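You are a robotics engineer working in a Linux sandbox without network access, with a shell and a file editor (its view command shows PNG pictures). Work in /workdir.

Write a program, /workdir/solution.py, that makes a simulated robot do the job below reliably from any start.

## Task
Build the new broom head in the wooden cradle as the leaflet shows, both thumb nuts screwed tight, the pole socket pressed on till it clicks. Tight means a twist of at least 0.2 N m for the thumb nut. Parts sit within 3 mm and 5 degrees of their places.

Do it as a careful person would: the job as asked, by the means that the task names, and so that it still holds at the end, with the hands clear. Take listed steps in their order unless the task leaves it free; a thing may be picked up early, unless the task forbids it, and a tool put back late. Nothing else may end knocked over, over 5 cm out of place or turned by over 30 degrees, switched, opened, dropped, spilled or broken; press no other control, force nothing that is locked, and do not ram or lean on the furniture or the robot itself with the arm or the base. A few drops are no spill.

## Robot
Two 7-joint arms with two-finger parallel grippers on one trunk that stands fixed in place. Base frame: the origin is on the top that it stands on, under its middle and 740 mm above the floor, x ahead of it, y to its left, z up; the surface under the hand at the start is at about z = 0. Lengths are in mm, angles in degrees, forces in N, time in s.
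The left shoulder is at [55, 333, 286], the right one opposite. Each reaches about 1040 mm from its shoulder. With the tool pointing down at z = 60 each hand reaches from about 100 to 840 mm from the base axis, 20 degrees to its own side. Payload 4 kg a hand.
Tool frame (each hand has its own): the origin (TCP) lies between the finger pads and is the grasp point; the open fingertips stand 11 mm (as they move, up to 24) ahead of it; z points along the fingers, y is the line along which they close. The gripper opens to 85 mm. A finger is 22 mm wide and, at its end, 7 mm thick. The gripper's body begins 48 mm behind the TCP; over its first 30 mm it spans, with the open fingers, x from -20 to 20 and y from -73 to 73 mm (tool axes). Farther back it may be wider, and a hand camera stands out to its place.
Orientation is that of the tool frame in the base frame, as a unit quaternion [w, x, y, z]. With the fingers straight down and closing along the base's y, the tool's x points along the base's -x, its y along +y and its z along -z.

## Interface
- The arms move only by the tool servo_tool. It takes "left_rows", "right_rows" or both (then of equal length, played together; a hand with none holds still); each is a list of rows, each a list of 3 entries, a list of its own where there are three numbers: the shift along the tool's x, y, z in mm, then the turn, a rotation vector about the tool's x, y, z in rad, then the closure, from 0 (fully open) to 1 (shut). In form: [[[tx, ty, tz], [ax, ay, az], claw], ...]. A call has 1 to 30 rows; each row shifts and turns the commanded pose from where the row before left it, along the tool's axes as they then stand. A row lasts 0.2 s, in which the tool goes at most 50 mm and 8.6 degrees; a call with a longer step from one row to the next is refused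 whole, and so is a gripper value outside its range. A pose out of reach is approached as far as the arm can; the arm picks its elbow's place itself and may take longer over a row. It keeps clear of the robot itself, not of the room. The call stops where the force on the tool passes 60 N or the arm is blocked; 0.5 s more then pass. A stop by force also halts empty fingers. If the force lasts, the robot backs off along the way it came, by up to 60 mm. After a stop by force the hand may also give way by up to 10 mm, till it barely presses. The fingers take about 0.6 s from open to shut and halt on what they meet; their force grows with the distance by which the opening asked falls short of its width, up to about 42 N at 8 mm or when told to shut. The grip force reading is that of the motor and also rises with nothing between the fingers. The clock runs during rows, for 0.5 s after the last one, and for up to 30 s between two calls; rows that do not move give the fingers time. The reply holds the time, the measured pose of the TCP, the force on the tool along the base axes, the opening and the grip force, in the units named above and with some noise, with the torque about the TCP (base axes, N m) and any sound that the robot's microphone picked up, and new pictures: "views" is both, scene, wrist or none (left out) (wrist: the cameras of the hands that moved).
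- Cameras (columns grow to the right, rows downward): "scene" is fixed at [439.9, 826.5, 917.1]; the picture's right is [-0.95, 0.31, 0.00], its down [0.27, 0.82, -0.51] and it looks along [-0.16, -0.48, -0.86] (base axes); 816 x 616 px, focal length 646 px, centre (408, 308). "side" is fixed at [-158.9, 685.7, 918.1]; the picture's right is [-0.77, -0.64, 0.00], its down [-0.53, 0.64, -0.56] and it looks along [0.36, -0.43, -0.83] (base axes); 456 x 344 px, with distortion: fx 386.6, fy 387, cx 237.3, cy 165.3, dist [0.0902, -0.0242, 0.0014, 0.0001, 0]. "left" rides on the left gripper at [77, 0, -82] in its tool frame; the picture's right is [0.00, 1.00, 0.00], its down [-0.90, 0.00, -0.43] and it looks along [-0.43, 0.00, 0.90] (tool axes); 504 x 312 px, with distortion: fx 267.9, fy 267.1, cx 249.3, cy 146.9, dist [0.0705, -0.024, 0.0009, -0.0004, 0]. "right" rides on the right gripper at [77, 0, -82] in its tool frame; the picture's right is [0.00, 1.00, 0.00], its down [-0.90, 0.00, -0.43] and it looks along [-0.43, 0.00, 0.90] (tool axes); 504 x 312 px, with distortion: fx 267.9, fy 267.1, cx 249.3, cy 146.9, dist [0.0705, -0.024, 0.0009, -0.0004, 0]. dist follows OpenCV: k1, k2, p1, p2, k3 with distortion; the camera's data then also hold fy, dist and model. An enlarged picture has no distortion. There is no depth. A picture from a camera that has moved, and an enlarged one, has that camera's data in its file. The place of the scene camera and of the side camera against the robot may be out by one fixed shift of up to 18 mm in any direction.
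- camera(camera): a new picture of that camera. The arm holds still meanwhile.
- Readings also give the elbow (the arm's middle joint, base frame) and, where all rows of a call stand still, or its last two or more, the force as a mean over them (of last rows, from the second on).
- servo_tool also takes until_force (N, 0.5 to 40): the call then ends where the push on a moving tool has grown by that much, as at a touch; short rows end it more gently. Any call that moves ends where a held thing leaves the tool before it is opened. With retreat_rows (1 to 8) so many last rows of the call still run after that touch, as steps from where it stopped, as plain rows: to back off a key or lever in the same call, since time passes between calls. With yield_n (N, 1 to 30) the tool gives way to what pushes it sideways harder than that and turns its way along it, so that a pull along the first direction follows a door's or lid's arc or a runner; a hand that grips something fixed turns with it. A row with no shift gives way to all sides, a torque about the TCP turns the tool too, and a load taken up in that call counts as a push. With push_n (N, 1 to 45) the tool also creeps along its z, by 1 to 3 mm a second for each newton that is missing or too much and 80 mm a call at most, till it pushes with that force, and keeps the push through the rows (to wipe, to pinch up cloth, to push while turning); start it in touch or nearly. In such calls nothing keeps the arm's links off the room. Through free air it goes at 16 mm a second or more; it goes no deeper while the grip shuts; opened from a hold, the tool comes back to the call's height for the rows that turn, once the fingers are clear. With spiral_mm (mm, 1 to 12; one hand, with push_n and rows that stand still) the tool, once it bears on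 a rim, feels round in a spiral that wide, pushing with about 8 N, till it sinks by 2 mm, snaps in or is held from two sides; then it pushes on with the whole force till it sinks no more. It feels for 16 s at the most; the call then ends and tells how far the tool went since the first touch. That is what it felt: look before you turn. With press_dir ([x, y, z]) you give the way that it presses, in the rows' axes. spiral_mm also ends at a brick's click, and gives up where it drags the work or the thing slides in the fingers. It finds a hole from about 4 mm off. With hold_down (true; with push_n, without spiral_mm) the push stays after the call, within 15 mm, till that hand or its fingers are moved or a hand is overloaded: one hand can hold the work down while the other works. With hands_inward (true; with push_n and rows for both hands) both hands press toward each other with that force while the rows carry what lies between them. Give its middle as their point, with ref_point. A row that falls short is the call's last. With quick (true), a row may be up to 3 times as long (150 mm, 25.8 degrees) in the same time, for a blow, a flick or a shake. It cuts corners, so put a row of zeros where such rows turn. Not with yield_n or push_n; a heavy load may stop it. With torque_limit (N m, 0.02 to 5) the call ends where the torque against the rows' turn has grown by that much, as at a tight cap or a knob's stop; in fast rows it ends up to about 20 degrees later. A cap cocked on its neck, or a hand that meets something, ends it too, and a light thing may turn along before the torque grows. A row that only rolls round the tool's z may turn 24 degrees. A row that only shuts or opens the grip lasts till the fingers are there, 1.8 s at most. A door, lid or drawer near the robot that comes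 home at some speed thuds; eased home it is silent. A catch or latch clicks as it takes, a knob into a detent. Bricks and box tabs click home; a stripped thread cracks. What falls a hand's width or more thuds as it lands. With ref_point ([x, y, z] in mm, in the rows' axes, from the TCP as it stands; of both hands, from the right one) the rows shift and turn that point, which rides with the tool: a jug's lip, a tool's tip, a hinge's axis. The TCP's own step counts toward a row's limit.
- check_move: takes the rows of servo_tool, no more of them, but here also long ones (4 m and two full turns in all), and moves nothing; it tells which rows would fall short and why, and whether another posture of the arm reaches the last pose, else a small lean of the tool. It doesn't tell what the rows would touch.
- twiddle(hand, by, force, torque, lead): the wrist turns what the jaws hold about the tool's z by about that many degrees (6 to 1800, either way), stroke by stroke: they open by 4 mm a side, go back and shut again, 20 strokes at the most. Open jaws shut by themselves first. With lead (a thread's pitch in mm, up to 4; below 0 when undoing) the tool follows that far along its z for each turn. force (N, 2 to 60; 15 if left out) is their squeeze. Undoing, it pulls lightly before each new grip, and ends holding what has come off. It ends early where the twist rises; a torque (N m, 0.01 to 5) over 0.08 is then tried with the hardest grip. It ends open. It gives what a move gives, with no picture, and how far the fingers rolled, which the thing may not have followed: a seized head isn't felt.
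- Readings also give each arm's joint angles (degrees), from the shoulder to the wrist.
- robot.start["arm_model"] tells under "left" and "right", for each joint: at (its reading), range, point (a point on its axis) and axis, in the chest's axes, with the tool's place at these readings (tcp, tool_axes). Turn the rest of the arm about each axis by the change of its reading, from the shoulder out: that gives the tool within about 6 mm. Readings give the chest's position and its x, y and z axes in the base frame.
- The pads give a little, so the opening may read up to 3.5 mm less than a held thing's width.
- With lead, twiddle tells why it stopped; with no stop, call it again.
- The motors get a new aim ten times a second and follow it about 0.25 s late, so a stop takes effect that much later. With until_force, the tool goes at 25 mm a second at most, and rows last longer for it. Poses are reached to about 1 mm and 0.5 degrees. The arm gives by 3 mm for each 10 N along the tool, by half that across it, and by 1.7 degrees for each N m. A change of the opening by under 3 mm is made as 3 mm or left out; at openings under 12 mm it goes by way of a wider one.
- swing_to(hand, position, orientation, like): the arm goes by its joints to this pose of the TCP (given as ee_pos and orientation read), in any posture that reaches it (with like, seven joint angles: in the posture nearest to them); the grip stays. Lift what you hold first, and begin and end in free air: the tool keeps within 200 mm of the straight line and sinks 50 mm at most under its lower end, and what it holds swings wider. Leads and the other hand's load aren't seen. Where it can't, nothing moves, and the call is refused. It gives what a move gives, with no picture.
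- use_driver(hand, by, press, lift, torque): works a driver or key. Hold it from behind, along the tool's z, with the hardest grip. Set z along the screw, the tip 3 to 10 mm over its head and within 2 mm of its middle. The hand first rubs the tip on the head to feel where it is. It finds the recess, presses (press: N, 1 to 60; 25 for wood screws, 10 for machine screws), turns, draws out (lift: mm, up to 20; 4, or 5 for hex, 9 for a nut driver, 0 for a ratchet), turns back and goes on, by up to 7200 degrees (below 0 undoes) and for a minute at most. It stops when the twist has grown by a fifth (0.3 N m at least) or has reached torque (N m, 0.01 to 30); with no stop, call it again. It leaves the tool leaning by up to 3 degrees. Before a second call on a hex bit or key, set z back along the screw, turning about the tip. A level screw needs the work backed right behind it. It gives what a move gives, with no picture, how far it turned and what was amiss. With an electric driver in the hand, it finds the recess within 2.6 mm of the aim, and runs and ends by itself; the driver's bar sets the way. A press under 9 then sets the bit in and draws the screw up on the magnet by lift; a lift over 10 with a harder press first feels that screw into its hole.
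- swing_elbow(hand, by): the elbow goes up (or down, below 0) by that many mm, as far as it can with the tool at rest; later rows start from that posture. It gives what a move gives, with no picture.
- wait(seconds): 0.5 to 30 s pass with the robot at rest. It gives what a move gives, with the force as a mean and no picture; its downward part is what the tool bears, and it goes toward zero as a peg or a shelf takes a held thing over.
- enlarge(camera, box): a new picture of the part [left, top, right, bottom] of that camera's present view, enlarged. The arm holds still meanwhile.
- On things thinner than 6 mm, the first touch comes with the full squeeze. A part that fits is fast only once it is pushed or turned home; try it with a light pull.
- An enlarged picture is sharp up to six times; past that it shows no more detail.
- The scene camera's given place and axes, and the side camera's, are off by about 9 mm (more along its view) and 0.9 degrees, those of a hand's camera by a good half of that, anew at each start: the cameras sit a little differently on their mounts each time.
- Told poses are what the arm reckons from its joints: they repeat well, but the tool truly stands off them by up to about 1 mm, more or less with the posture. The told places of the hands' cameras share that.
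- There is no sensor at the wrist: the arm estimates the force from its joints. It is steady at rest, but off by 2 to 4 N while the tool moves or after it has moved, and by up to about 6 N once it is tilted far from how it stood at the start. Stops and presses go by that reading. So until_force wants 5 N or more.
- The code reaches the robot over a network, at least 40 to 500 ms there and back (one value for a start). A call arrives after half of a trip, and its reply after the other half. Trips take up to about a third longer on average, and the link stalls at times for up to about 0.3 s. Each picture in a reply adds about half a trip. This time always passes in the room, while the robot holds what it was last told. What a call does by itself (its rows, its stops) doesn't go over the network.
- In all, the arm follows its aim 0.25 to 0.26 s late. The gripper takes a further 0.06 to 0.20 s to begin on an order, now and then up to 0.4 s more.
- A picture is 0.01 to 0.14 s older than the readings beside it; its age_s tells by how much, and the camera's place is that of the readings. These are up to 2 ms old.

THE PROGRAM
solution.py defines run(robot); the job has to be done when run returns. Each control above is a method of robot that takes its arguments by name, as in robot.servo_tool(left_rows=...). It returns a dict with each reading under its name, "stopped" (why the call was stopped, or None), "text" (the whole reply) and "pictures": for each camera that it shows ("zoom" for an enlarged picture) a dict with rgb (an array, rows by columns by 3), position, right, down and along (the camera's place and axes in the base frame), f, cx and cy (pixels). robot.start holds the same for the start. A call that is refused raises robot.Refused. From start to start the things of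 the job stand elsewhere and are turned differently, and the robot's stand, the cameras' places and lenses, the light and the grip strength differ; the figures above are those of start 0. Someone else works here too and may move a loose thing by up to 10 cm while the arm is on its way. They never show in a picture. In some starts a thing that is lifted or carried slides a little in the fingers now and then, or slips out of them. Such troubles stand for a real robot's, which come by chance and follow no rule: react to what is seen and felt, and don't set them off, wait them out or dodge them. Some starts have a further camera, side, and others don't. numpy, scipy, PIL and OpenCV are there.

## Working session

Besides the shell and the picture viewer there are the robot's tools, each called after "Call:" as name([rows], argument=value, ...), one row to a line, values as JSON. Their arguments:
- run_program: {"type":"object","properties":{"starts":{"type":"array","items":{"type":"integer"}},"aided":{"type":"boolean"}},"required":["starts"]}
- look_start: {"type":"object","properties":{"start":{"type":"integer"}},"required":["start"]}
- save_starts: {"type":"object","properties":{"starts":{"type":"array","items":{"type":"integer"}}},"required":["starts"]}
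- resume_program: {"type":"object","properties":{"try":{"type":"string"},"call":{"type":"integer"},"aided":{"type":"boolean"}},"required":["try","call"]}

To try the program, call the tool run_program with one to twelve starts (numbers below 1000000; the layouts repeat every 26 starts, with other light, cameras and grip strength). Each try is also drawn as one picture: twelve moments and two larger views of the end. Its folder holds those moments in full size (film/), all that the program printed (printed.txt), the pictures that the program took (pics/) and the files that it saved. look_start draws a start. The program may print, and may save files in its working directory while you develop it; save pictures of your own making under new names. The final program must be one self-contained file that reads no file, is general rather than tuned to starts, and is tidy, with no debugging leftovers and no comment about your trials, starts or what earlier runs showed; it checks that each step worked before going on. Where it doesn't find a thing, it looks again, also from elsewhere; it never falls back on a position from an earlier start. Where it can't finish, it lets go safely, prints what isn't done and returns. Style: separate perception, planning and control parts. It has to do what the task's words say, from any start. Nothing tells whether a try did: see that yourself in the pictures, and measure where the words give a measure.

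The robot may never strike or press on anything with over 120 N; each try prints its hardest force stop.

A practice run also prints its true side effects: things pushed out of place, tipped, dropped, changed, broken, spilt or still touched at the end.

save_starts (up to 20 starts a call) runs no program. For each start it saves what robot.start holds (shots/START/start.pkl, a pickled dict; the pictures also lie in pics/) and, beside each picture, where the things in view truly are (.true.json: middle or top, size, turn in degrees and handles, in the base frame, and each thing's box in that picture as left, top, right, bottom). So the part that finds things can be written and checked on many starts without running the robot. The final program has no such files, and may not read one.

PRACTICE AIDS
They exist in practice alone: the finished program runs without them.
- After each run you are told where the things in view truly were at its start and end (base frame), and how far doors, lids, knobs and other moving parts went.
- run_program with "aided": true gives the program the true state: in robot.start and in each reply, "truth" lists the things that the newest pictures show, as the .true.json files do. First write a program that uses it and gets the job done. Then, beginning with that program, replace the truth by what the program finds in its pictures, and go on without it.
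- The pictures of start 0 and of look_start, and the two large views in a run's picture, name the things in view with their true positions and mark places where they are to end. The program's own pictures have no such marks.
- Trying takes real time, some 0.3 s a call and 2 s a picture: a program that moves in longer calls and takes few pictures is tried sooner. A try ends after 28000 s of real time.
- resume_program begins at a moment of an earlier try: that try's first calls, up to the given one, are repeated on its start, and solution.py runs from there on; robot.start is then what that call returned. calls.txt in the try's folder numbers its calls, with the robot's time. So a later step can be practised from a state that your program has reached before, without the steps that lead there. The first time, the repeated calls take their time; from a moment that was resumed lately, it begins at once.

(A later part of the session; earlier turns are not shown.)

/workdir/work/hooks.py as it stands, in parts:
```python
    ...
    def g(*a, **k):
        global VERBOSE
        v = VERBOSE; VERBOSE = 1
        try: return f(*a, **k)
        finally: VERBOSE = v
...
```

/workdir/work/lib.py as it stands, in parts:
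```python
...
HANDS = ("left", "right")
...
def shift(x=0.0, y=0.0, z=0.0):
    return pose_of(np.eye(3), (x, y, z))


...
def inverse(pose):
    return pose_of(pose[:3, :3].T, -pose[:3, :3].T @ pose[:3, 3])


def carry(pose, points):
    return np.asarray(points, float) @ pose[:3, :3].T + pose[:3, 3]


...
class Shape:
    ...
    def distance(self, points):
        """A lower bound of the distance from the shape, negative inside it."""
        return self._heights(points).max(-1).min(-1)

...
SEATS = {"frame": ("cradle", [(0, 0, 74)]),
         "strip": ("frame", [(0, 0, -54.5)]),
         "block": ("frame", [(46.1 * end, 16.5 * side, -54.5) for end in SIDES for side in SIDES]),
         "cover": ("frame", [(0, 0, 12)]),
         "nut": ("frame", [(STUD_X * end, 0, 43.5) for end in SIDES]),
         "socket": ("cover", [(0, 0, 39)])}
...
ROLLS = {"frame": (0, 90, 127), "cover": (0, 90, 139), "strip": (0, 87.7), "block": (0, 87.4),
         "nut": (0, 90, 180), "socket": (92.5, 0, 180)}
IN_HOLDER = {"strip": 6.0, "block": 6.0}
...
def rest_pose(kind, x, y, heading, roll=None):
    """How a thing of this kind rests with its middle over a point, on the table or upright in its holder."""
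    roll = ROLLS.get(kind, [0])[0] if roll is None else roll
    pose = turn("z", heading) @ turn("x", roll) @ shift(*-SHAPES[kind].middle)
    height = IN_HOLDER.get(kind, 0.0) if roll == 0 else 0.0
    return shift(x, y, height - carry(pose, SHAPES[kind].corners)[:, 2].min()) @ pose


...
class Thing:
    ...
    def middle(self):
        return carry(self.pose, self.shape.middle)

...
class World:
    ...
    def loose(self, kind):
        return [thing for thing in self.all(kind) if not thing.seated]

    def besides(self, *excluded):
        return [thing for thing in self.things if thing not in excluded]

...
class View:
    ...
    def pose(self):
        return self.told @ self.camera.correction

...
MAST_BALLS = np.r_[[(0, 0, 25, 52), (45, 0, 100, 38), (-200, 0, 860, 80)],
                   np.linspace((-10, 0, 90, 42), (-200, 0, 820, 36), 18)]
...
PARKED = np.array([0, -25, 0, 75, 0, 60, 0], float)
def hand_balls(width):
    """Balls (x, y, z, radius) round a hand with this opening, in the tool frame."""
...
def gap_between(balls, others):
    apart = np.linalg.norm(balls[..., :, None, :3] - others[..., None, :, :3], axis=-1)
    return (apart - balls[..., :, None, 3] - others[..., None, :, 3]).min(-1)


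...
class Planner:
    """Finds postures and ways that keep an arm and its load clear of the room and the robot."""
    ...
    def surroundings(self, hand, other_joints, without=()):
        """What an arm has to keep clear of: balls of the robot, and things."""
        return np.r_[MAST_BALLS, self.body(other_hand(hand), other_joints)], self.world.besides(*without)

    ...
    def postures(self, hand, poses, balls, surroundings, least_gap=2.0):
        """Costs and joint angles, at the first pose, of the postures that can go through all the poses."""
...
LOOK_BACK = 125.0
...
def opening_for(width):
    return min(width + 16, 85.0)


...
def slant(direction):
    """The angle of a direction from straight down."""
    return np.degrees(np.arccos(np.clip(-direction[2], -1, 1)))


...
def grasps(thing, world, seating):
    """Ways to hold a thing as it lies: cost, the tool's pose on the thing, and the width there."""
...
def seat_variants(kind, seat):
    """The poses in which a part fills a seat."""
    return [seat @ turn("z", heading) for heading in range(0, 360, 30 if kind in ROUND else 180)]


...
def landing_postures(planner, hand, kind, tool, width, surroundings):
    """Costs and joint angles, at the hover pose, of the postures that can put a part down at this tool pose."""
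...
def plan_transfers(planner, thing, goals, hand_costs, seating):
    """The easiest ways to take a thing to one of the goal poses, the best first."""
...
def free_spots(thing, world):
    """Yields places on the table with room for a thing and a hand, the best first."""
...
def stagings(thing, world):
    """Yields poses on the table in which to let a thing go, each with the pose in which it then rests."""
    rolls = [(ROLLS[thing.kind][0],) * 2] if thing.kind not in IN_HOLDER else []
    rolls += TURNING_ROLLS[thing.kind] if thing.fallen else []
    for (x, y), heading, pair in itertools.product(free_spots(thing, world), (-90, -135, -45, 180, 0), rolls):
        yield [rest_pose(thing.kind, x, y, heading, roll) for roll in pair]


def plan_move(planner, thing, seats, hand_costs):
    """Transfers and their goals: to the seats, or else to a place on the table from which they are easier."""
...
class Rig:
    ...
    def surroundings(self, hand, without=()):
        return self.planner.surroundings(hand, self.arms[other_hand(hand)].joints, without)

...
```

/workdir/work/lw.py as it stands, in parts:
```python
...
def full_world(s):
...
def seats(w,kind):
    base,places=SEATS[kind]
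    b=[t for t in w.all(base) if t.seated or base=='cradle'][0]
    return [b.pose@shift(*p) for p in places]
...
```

```bash
cd /workdir/work; cat > fp.py <<'E'
"""planner on random fallen poses"""
from lw import *
rng=np.random.default_rng(int(sys.argv[1]));kinds=sys.argv[2].split(',')
for s in range(int(sys.argv[3]),20,int(sys.argv[4])):
    st,w=full_world(s);pl=Planner(st,w);out=[]
    for kind in SEATS:
        for n,seat in enumerate(seats(w,kind)):
            t=(w.loose(kind)or[None])[0]
            if t is None: continue
            if kind in kinds and n==s%len(SEATS[kind][1]):
                home=t.middle
                for roll in ROLLS[kind]:
                    if roll==0 and kind in IN_HOLDER: continue
                    for _ in range(100):
                        p=home+(seat[:3,3]-home)*rng.uniform()+rng.normal(size=3)*60
                        t.pose=rest_pose(kind,p[0],p[1],rng.uniform(0,360),roll)
                        pts=carry(t.pose,t.shape.points)
                        if min(o.shape.distance(carry(inverse(o.pose),pts)).min() for o in w.besides(t))>0 and gap_between(np.c_[pts,pts[:,0]*0],np.r_[MAST_BALLS,pl.chains['left'].column,pl.chains['right'].column]).min()>0: break
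                    t.fallen=True;t0=time.time();o=f'{kind[:2]}{roll:.0f}@{t.middle[0]:.0f},{t.middle[1]:.0f}'
                    for step in range(4):
                        goals=seat_variants(kind,seat);tr,g=plan_move(pl,t,goals,dict(left=0,right=0))
                        if not tr: o+=' NONE';break
                        b=tr[0];o+=f' {b.hand[0]}{b.cost:.0f}w{b.width:.0f}/{slant((t.pose@b.grasp)[:3,2]):.0f}'
                        if g is goals: break
                        t.pose=[r for l,r in stagings(t,w) if np.allclose(l,g[0])][0];o+='>'
                    out.append(o+f' ({time.time()-t0:.0f}s);')
            t.pose=seat;t.seated=True;t.fallen=False
    print(s,*out,flush=True)
E
(timeout 550 python3 fp.py 0 block,strip 0 1 > a.txt 2>&1 &  timeout 550 python3 fp.py 0 frame,cover,nut,socket 0 2 > b.txt 2>&1; wait); cat a.txt b.txt
```

```text
0 st88@407,371 l4w31/15> l17w31/60 (0s); bl87@308,539 NONE (4s);
1 st88@403,26 l5w31/15> r18w31/60 (1s); bl87@394,148 l3w35/0> r15w35/45 (1s);
2 st88@179,338 NONE (1s); bl87@207,415 NONE (1s);
3 st88@428,-49 r3w31/0> l16w31/60 (1s); bl87@173,34 r5w74/0> l19w35/60 (1s);
4 st88@348,307 r5w31/15> l16w31/60 (1s); bl87@154,691 NONE (4s);
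5 st88@367,152 NONE (4s); bl87@378,92 l6w64/0> r19w35/45 (4s);
6 st88@433,-30 NONE (3s); bl87@179,-30 r5w35/0> l16w35/30 (3s);
7 st88@395,18 NONE (4s); bl87@409,82 NONE (7s);
8 st88@457,572 l3w31/0> l17w31/60 (0s); bl87@89,495 NONE (3s);
9 st88@433,352 l4w31/0> l21w31/60 (0s); bl87@299,600 l17w35/45 (0s);
10 st88@506,644 l3w31/0> l16w31/60 (1s); bl87@210,460 l10w64/15> r19w35/30 (0s);
11 st88@188,45 NONE (2s); bl87@419,-97 r4w35/15> r15w35/45 (1s);
12 st88@377,138 r8w31/15> r19w31/60 (3s); bl87@215,256 NONE (4s);
13 st88@261,156 r9w31/15> l19w31/60 (8s); bl87@153,181 l16w35/60 (0s);
14 st88@190,-35 r7w31/0> r20w31/60 (1s); bl87@206,-25 NONE (2s);
15 st88@405,130 NONE (1s); bl87@172,-35 l18w35/60 (0s);
16 st88@329,434 l3w31/0> l20w31/60 (0s); bl87@217,442 NONE (5s);
17 st88@305,587 l4w31/15> l17w31/60 (0s); bl87@246,681 l3w35/0> l15w35/60 (1s);
18 st88@398,149 NONE (1s); bl87@181,86 l20w35/60 (0s);
19 st88@374,-29 r3w31/0> l18w31/60 (2s); bl87@395,50 r4w35/15> l19w35/45 (2s);
0 fr0@401,183 r3w56/15 (0s); fr90@364,233 l10w12/0> l1w56/0 (1s); fr127@439,286 NONE (2s); co0@182,144 r1w56/15 (0s); co90@198,67 r12w26/30> l0w56/0 (1s); co139@197,202 l24w26/51> l0w56/0 (1s); nu0@377,93 l0w27/0 (1s); nu90@516,25 NONE (5s); nu180@444,303 r13w27/60> l12w27/30 (2s); so92@699,66 NONE (7s); so0@343,107 l0w30/0 (1s); so180@622,81 NONE (5s);
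2 fr0@437,377 l1w56/0 (0s); fr90@379,404 l10w12/15> l1w56/0 (1s); fr127@179,337 NONE (4s); co0@320,31 l0w56/0 (0s); co90@222,14 l10w26/15> l0w56/0 (1s); co139@213,57 r29w26/55> l0w56/0 (0s); nu0@405,255 l1w27/0 (1s); nu90@439,317 l13w27/30 (0s); nu180@392,292 r16w27/60> l13w27/30 (3s); so92@444,154 r14w30/32 (1s); so0@400,307 l1w30/0 (0s); so180@371,284 l12w28/45> r11w30/30 (1s);
4 fr0@223,-94 r1w56/0 (0s); fr90@170,93 l17w12/15> r0w56/0 (4s); fr127@259,-43 l19w12/40> r0w56/0 (1s); co0@181,-123 l1w56/15 (0s); co90@299,39 l11w26/0> r1w56/0 (1s); co139@320,-124 l32w26/62> r1w56/0 (1s); nu0@180,368 l17w27/45> l11w27/30 (3s); nu90@400,145 l3w27/0> l11w27/30 (2s); nu180@504,3 r13w27/60> l11w27/30 (4s); so92@435,234 l17w30/32 (0s); so0@313,256 l3w30/15 (1s); so180@324,137 r13w28/60> l10w30/45 (1s);
6 fr0@434,-71 l0w56/0 (0s); fr90@424,-67 r13w12/30> r1w56/0 (1s); fr127@426,-154 r23w12/46> r1w56/0 (1s); co0@142,-251 l3w56/15 (0s); co90@112,-252 l13w26/0> r1w56/15 (1s); co139@182,-277 r37w26/62> r1w56/15 (2s); nu0@446,-365 r0w27/0 (1s); nu90@415,-19 l15w27/32 (0s); nu180@451,-357 r13w27/60> l14w27/32 (5s); so92@404,-271 r14w30/30 (0s); so0@332,-268 r1w30/15 (1s); so180@351,-392 r12w28/45> l11w30/32 (2s);
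8 fr0@447,318 l1w56/0 (0s); fr90@438,292 l9w12/0> l1w56/0 (0s); fr127@461,281 r24w12/46> l1w56/0 (1s); co0@155,112 r1w56/15 (0s); co90@175,59 l10w26/15> l0w56/0 (1s); co139@197,93 l29w26/49> l0w56/0 (1s); nu0@498,53 l1w27/15 (1s); nu90@447,375 l15w27/32 (0s); nu180@476,169 r14w27/60> l14w27/32 (9s); so92@261,-10 r10w30/30 (0s); so0@289,134 l1w30/15 (1s); so180@367,-151 l11w28/45> l10w30/45 (2s);
10 fr0@383,229 r0w56/0 (0s); fr90@416,188 r21w12/45> r0w56/0 (1s); fr127@397,226 NONE (3s); co0@180,102 l3w56/15 (0s); co90@155,-41 l11w26/15> r0w56/0 (1s); co139@199,-59 l25w26/51> r0w56/0 (0s); nu0@380,284 l1w27/15 (1s); nu90@211,226 r19w27/32 (0s); nu180@337,91 r14w27/60> l11w27/30 (2s); so92@404,110 l11w30/32 (1s); so0@438,69 l0w30/0 (1s); so180@369,131 r13w28/60> l11w30/30 (1s);
12 fr0@427,-126 l1w56/0 (0s); fr90@403,-64 l12w12/15> l2w56/15 (4s); fr127@383,-56 r22w12/37> l2w56/15 (3s); co0@323,-441 r1w56/0 (0s); co90@332,-371 r11w26/15> r0w56/0 (1s); co139@416,-268 r25w26/51> r0w56/0 (2s); nu0@229,-11 l2w27/15 (1s); nu90@227,-105 r9w27/24> l14w27/32 (4s); nu180@141,-7 l18w27/45> r11w27/45 (7s); so92@439,-152 r1w30/0> r13w30/32 (1s); so0@363,-138 l3w30/15 (1s); so180@283,-240 r12w28/45> l11w30/32 (2s);
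14 fr0@432,-149 l0w56/0 (0s); fr90@457,-148 r13w12/15> r0w56/0 (1s); fr127@445,-96 r28w12/46> r0w56/0 (0s); co0@204,-212 l5w56/15 (0s); co90@294,-463 r10w26/15> r1w56/15 (1s); co139@286,-278 NONE (2s); nu0@231,119 r0w27/0 (1s); nu90@237,42 r12w27/60 (1s); nu180@198,-246 r14w27/60> l14w27/32 (4s); so92@443,-189 l10w30/45 (1s); so0@450,-101 l0w30/0 (1s); so180@356,-319 r12w28/45> r17w30/32 (1s);
16 fr0@327,119 r0w56/0 (0s); fr90@343,210 r12w12/15> r1w56/0 (2s); fr127@294,217 l26w12/40> r1w56/0 (1s); co0@71,104 r1w56/0 (0s); co90@177,-20 l13w26/15> r1w56/0 (1s); co139@140,23 l23w26/49> r1w56/0 (1s); nu0@132,243 r9w27/30 (1s); nu90@95,266 NONE (14s); nu180@125,65 l15w27/45> r13w27/30 (13s); so92@45,216 r2w30/15> l13w30/32 (1s); so0@92,-158 l1w30/15 (1s); so180@139,-122 r13w28/60> l13w30/32 (1s);
18 fr0@439,-130 l0w56/0 (0s); fr90@389,54 l19w12/15> l3w56/0 (5s); fr127@428,-77 l27w12/40> l0w56/0 (1s); co0@375,-389 r0w56/0 (0s); co90@361,-449 r9w26/0> r1w56/15 (1s); co139@375,-427 l27w26/55> r1w56/15 (1s); nu0@213,36 r1w27/15 (2s); nu90@228,-27 l14w27/30 (0s); nu180@233,-9 r21w27/45> l14w27/32 (4s); so92@388,-122 l11w30/45 (1s); so0@489,-220 r0w30/0 (1s); so180@420,-187 r12w28/45> l11w30/32 (2s);
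```

```bash
cd /workdir/work; python3 - <<'E'
s=open('fp.py').read()
s=s.replace("if not tr: o+=' NONE';break","""if not tr:
                            G=grasps(t,w,False);n=0
                            for c,gr,wd in G:
                                tool=t.pose@gr
                                n+=any(len(pl.postures(h,[tool@shift(z=-LOOK_BACK),tool],hand_balls(opening_for(wd)),pl.surroundings(h,PARKED,[t]))[0]) for h in HANDS)
                            pts=carry(t.pose,t.shape.points);near=min((x.shape.distance(carry(inverse(x.pose),pts)).min(),x.kind) for x in w.besides(t))
                            o+=f' NONE g{len(G)} ok{n} near {near[1]} {near[0]:.0f}';break""")
open('fp.py','w').write(s)
E
timeout 550 python3 fp.py 0 block,strip 0 1 | grep -o "[a-z]*[0-9]*@[^;]*NONE[^;]*"
```

```text
bl87@308,539 NONE g44 ok26 near block holder 25 (4s)
st88@179,338 NONE g12 ok0 near cradle 30 (1s)
bl87@207,415 NONE g30 ok0 near cradle 1 (2s)
bl87@154,691 NONE g44 ok8 near block holder 6 (4s)
st88@367,152 NONE g12 ok8 near strip holder 1 (4s)
st88@433,-30 NONE g12 ok7 near leaflet 11 (3s)
st88@395,18 NONE g12 ok4 near cradle -8 (5s)
bl87@409,82 NONE g44 ok13 near cradle 18 (6s)
bl87@89,495 NONE g44 ok2 near block holder 23 (3s)
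st88@188,45 NONE g12 ok1 near nut 11 (2s)
bl87@215,256 NONE g44 ok6 near block 20 (4s)
bl87@206,-25 NONE g34 ok0 near cradle 4 (1s)
st88@405,130 NONE g0 ok0 near strip holder 4 (0s)
bl87@217,442 NONE g34 ok14 near block holder 3 (4s)
st88@398,149 NONE g2 ok0 near strip holder 1 (0s)
```

```bash
cd /workdir/work; python3 - <<'E'
s=open('fp.py').read()
s=s.replace("near[0]:.0f}';break","""near[0]:.0f}'
                            p0=t.pose
                            for lg,rest in stagings(t,w):
                                th=plan_transfers(pl,t,seat_variants(kind,lg),dict(left=0,right=0),False);t.pose=rest
                                on=plan_transfers(pl,t,goals,dict(left=0,right=0),True);t.pose=p0
                                o+=' %s/%s'%tuple('%.0f'%x[0].cost if x else '-' for x in (th,on))
                            o+=str([(int(a),int(b)) for a,b in free_spots(t,w)])
                            break""")
open('fp.py','w').write(s)
E
timeout 550 python3 fp.py 0 block,strip 0 1 | grep -o "[a-z]*[0-9]*@[^;]*NONE[^;]*"
```

```text
bl87@308,539 NONE g44 ok26 near block holder 25 3/- 4/- 3/- 4/- 3/- 3/- 5/- 3/- 3/- 3/- 3/- 5/- 3/- 3/- 3/-[(320, -160), (440, -200), (360, 0)] (7s)
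st88@179,338 NONE g12 ok0 near cradle 30 -/22 -/- -/- -/- -/- -/17 -/- -/- -/16 -/- -/- -/- -/- -/17 -/-[(280, -120), (400, -200), (280, -240)] (1s)
bl87@207,415 NONE g30 ok0 near cradle 1 -/- -/- -/- -/- -/- -/- -/- -/- -/- -/- -/- -/- -/- -/- -/-[(280, -120), (400, -200), (400, 480)] (4s)
bl87@154,691 NONE g44 ok8 near block holder 6 3/- 3/- 3/- 3/- 4/- 4/- 4/- -/- -/- 8/- 3/- 3/- 3/- 3/- 4/-[(280, 0), (280, 480), (400, -80)] (8s)
st88@367,152 NONE g12 ok8 near strip holder 1 4/- 3/- 3/- 3/- 3/- 4/- 4/- 4/- 4/- 4/- 4/- 4/- 4/- 4/- 3/-[(360, 160), (320, 400), (360, 280)] (6s)
st88@433,-30 NONE g12 ok7 near leaflet 11 4/- 5/- 5/- 4/- 4/- 3/- 3/- 3/- 3/- 3/- 5/- 8/- 8/- -/- -/-[(280, 360), (440, 400), (400, -40)] (5s)
st88@395,18 NONE g12 ok4 near cradle -8 -/- -/- -/- -/- 16/- -/- -/- -/- 10/- -/- -/- -/- -/- -/- -/-[(280, 400), (400, 40), (360, 240)] (9s)
bl87@409,82 NONE g44 ok13 near cradle 18 4/- 5/- 4/- 6/- 7/- 4/- 5/- 4/- 4/- 4/- 4/- -/- -/- -/- -/-[(280, 400), (400, 80), (360, 200)] (9s)
bl87@89,495 NONE g44 ok2 near block holder 23 -/- -/- 9/- -/- 9/- -/- -/- 10/- -/- 9/- 9/- 9/- 9/- 9/- 12/-[(360, -200), (480, -200), (360, 40)] (6s)
st88@188,45 NONE g12 ok1 near nut 11 7/- 5/- 6/- 5/- 5/- 6/- 6/- 6/- 5/- -/- 6/- 6/- 4/- 4/- 5/-[(480, 400), (280, -480), (400, -480)] (3s)
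bl87@215,256 NONE g44 ok6 near block 20 10/- 7/- 9/- 6/- 9/- -/- -/- -/17 -/- -/17 6/- 6/- 8/- 6/- 8/-[(280, 360), (400, 400), (360, 240)] (7s)
bl87@206,-25 NONE g34 ok0 near cradle 4 -/- -/14 -/- -/14 -/- -/- -/- -/- -/- -/15 -/- -/- -/- -/- -/15[(480, -440), (280, 360), (400, 360)] (4s)
st88@405,130 NONE g0 ok0 near strip holder 4 -/- -/- -/- -/- -/- -/- -/- -/- -/- -/- -/- -/- -/- -/21 -/-[(480, 320), (360, 400), (480, -480)] (1s)
bl87@217,442 NONE g34 ok14 near block holder 3 4/- 5/- -/- 4/- -/- -/- -/- -/- 4/- -/- 5/- 8/- 4/- 6/- 4/-[(360, -280), (280, 440), (280, -40)] (7s)
st88@398,149 NONE g2 ok0 near strip holder 1 -/- -/- -/- -/- -/- -/- -/- -/- -/- -/17 -/- -/- -/- -/- -/-[(400, 400), (400, 200), (280, 400)] (2s)
```

```bash
cd /workdir/work; cat > a.py <<'E'
from lw import *
for s in range(20):
    st,w=full_world(s);pl=Planner(st,w);out=[]
    for kind in SEATS:
        for seat in seats(w,kind):
            t=(w.loose(kind)or[None])[0]
            if t is None: continue
            if kind in IN_HOLDER:
                t.pose=rest_pose(kind,3000,0,0,ROLLS[kind][1]);t.fallen=True;best={}
                for c,g,wd in grasps(t,w,True):
                    sl=round(slant((t.pose@g)[:3,2]))
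                    for h in HANDS:
                        sur=pl.surroundings(h,PARKED,[t])
                        for goal in seat_variants(kind,seat):
                            v=landing_postures(pl,h,kind,goal@g,wd,sur)[0].min(initial=np.inf)
                            best[sl,h[0]]=min(best.get((sl,h[0]),np.inf),v+c)
                out.append(kind[:2]+' '+' '.join(f'{k[1]}{k[0]}:{v:.0f}' for k,v in sorted(best.items()) if np.isfinite(v))+' |')
            t.pose=seat;t.seated=True;t.fallen=False
    print(s,*out)
E
python3 a.py
```

```text
0 st l60:15 r60:19 | bl  | bl l45:14 l60:13 | bl r60:15 | bl l45:13 l60:13 |
1 st l60:15 r60:15 | bl l60:14 r60:14 | bl r45:13 l60:13 r60:13 | bl l30:14 l45:14 l60:13 | bl r45:13 l60:13 r60:13 |
2 st l60:15 r60:19 | bl  | bl l45:14 l60:13 | bl r60:14 | bl l45:15 l60:13 |
3 st l60:15 r60:15 | bl l60:14 r60:14 | bl r45:13 l60:13 r60:13 | bl l30:14 l45:14 l60:13 | bl r45:13 l60:13 r60:13 |
4 st l60:15 | bl  | bl l45:14 l60:13 | bl r60:14 | bl l45:15 l60:13 r60:14 |
5 st l60:15 r60:15 | bl l60:14 r60:14 | bl r45:14 l60:13 r60:13 | bl l30:14 l45:14 l60:13 | bl r45:15 l60:13 r60:13 |
6 st l60:15 r60:15 | bl l60:14 r60:14 | bl r45:13 l60:13 r60:13 | bl l30:14 l45:14 l60:13 | bl r45:13 l60:13 r60:13 |
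7 st l60:15 r60:15 | bl l60:14 r60:14 | bl r45:14 l60:13 r60:13 | bl l30:14 l45:14 l60:13 | bl r45:15 l60:13 r60:13 |
8 st l60:15 | bl  | bl l45:13 l60:13 | bl r60:15 | bl l45:13 l60:13 |
9 st l60:15 r60:20 | bl  | bl l45:13 l60:13 | bl r60:15 | bl l45:13 l60:13 |
10 st l60:15 r60:15 | bl  | bl l45:14 l60:13 | bl r30:16 r45:14 r60:13 | bl l45:13 l60:13 r60:14 |
11 st l60:15 r60:15 | bl l60:14 r60:14 | bl r45:13 l60:13 r60:13 | bl l30:14 l45:14 l60:13 | bl r45:13 l60:13 r60:13 |
12 st l60:15 r60:15 | bl l60:14 r60:14 | bl l45:13 r45:13 l60:13 r60:13 | bl l45:15 r45:17 l60:13 r60:14 | bl r45:13 l60:13 r60:13 |
13 st l60:15 r60:15 | bl l60:14 r60:14 | bl r45:14 l60:13 r60:13 | bl l30:14 l45:14 l60:13 | bl r45:14 l60:13 r60:13 |
14 st l60:15 r60:15 | bl l60:14 r60:14 | bl r45:14 l60:13 r60:13 | bl l30:14 l45:14 l60:13 | bl r45:14 l60:13 r60:13 |
15 st l60:15 r60:15 | bl l60:14 r60:14 | bl r45:14 l60:13 r60:13 | bl l30:14 l45:14 l60:13 | bl r45:15 l60:13 r60:13 |
16 st l60:15 r60:15 | bl  | bl l45:14 l60:13 r60:15 | bl r30:14 r45:14 r60:13 | bl l45:14 r45:14 l60:13 r60:13 |
17 st l60:15 r60:20 | bl  | bl l45:16 l60:13 | bl r60:15 | bl l45:15 l60:13 |
18 st l60:15 r60:15 | bl l60:14 r60:14 | bl r45:13 l60:13 r60:13 | bl l30:14 l45:14 l60:13 | bl r45:13 l60:13 r60:13 |
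19 st l60:15 r60:15 | bl l60:14 r60:14 | bl l45:14 r45:14 l60:13 r60:13 | bl l60:13 r60:15 | bl l45:14 r45:14 l60:13 r60:13 |
```

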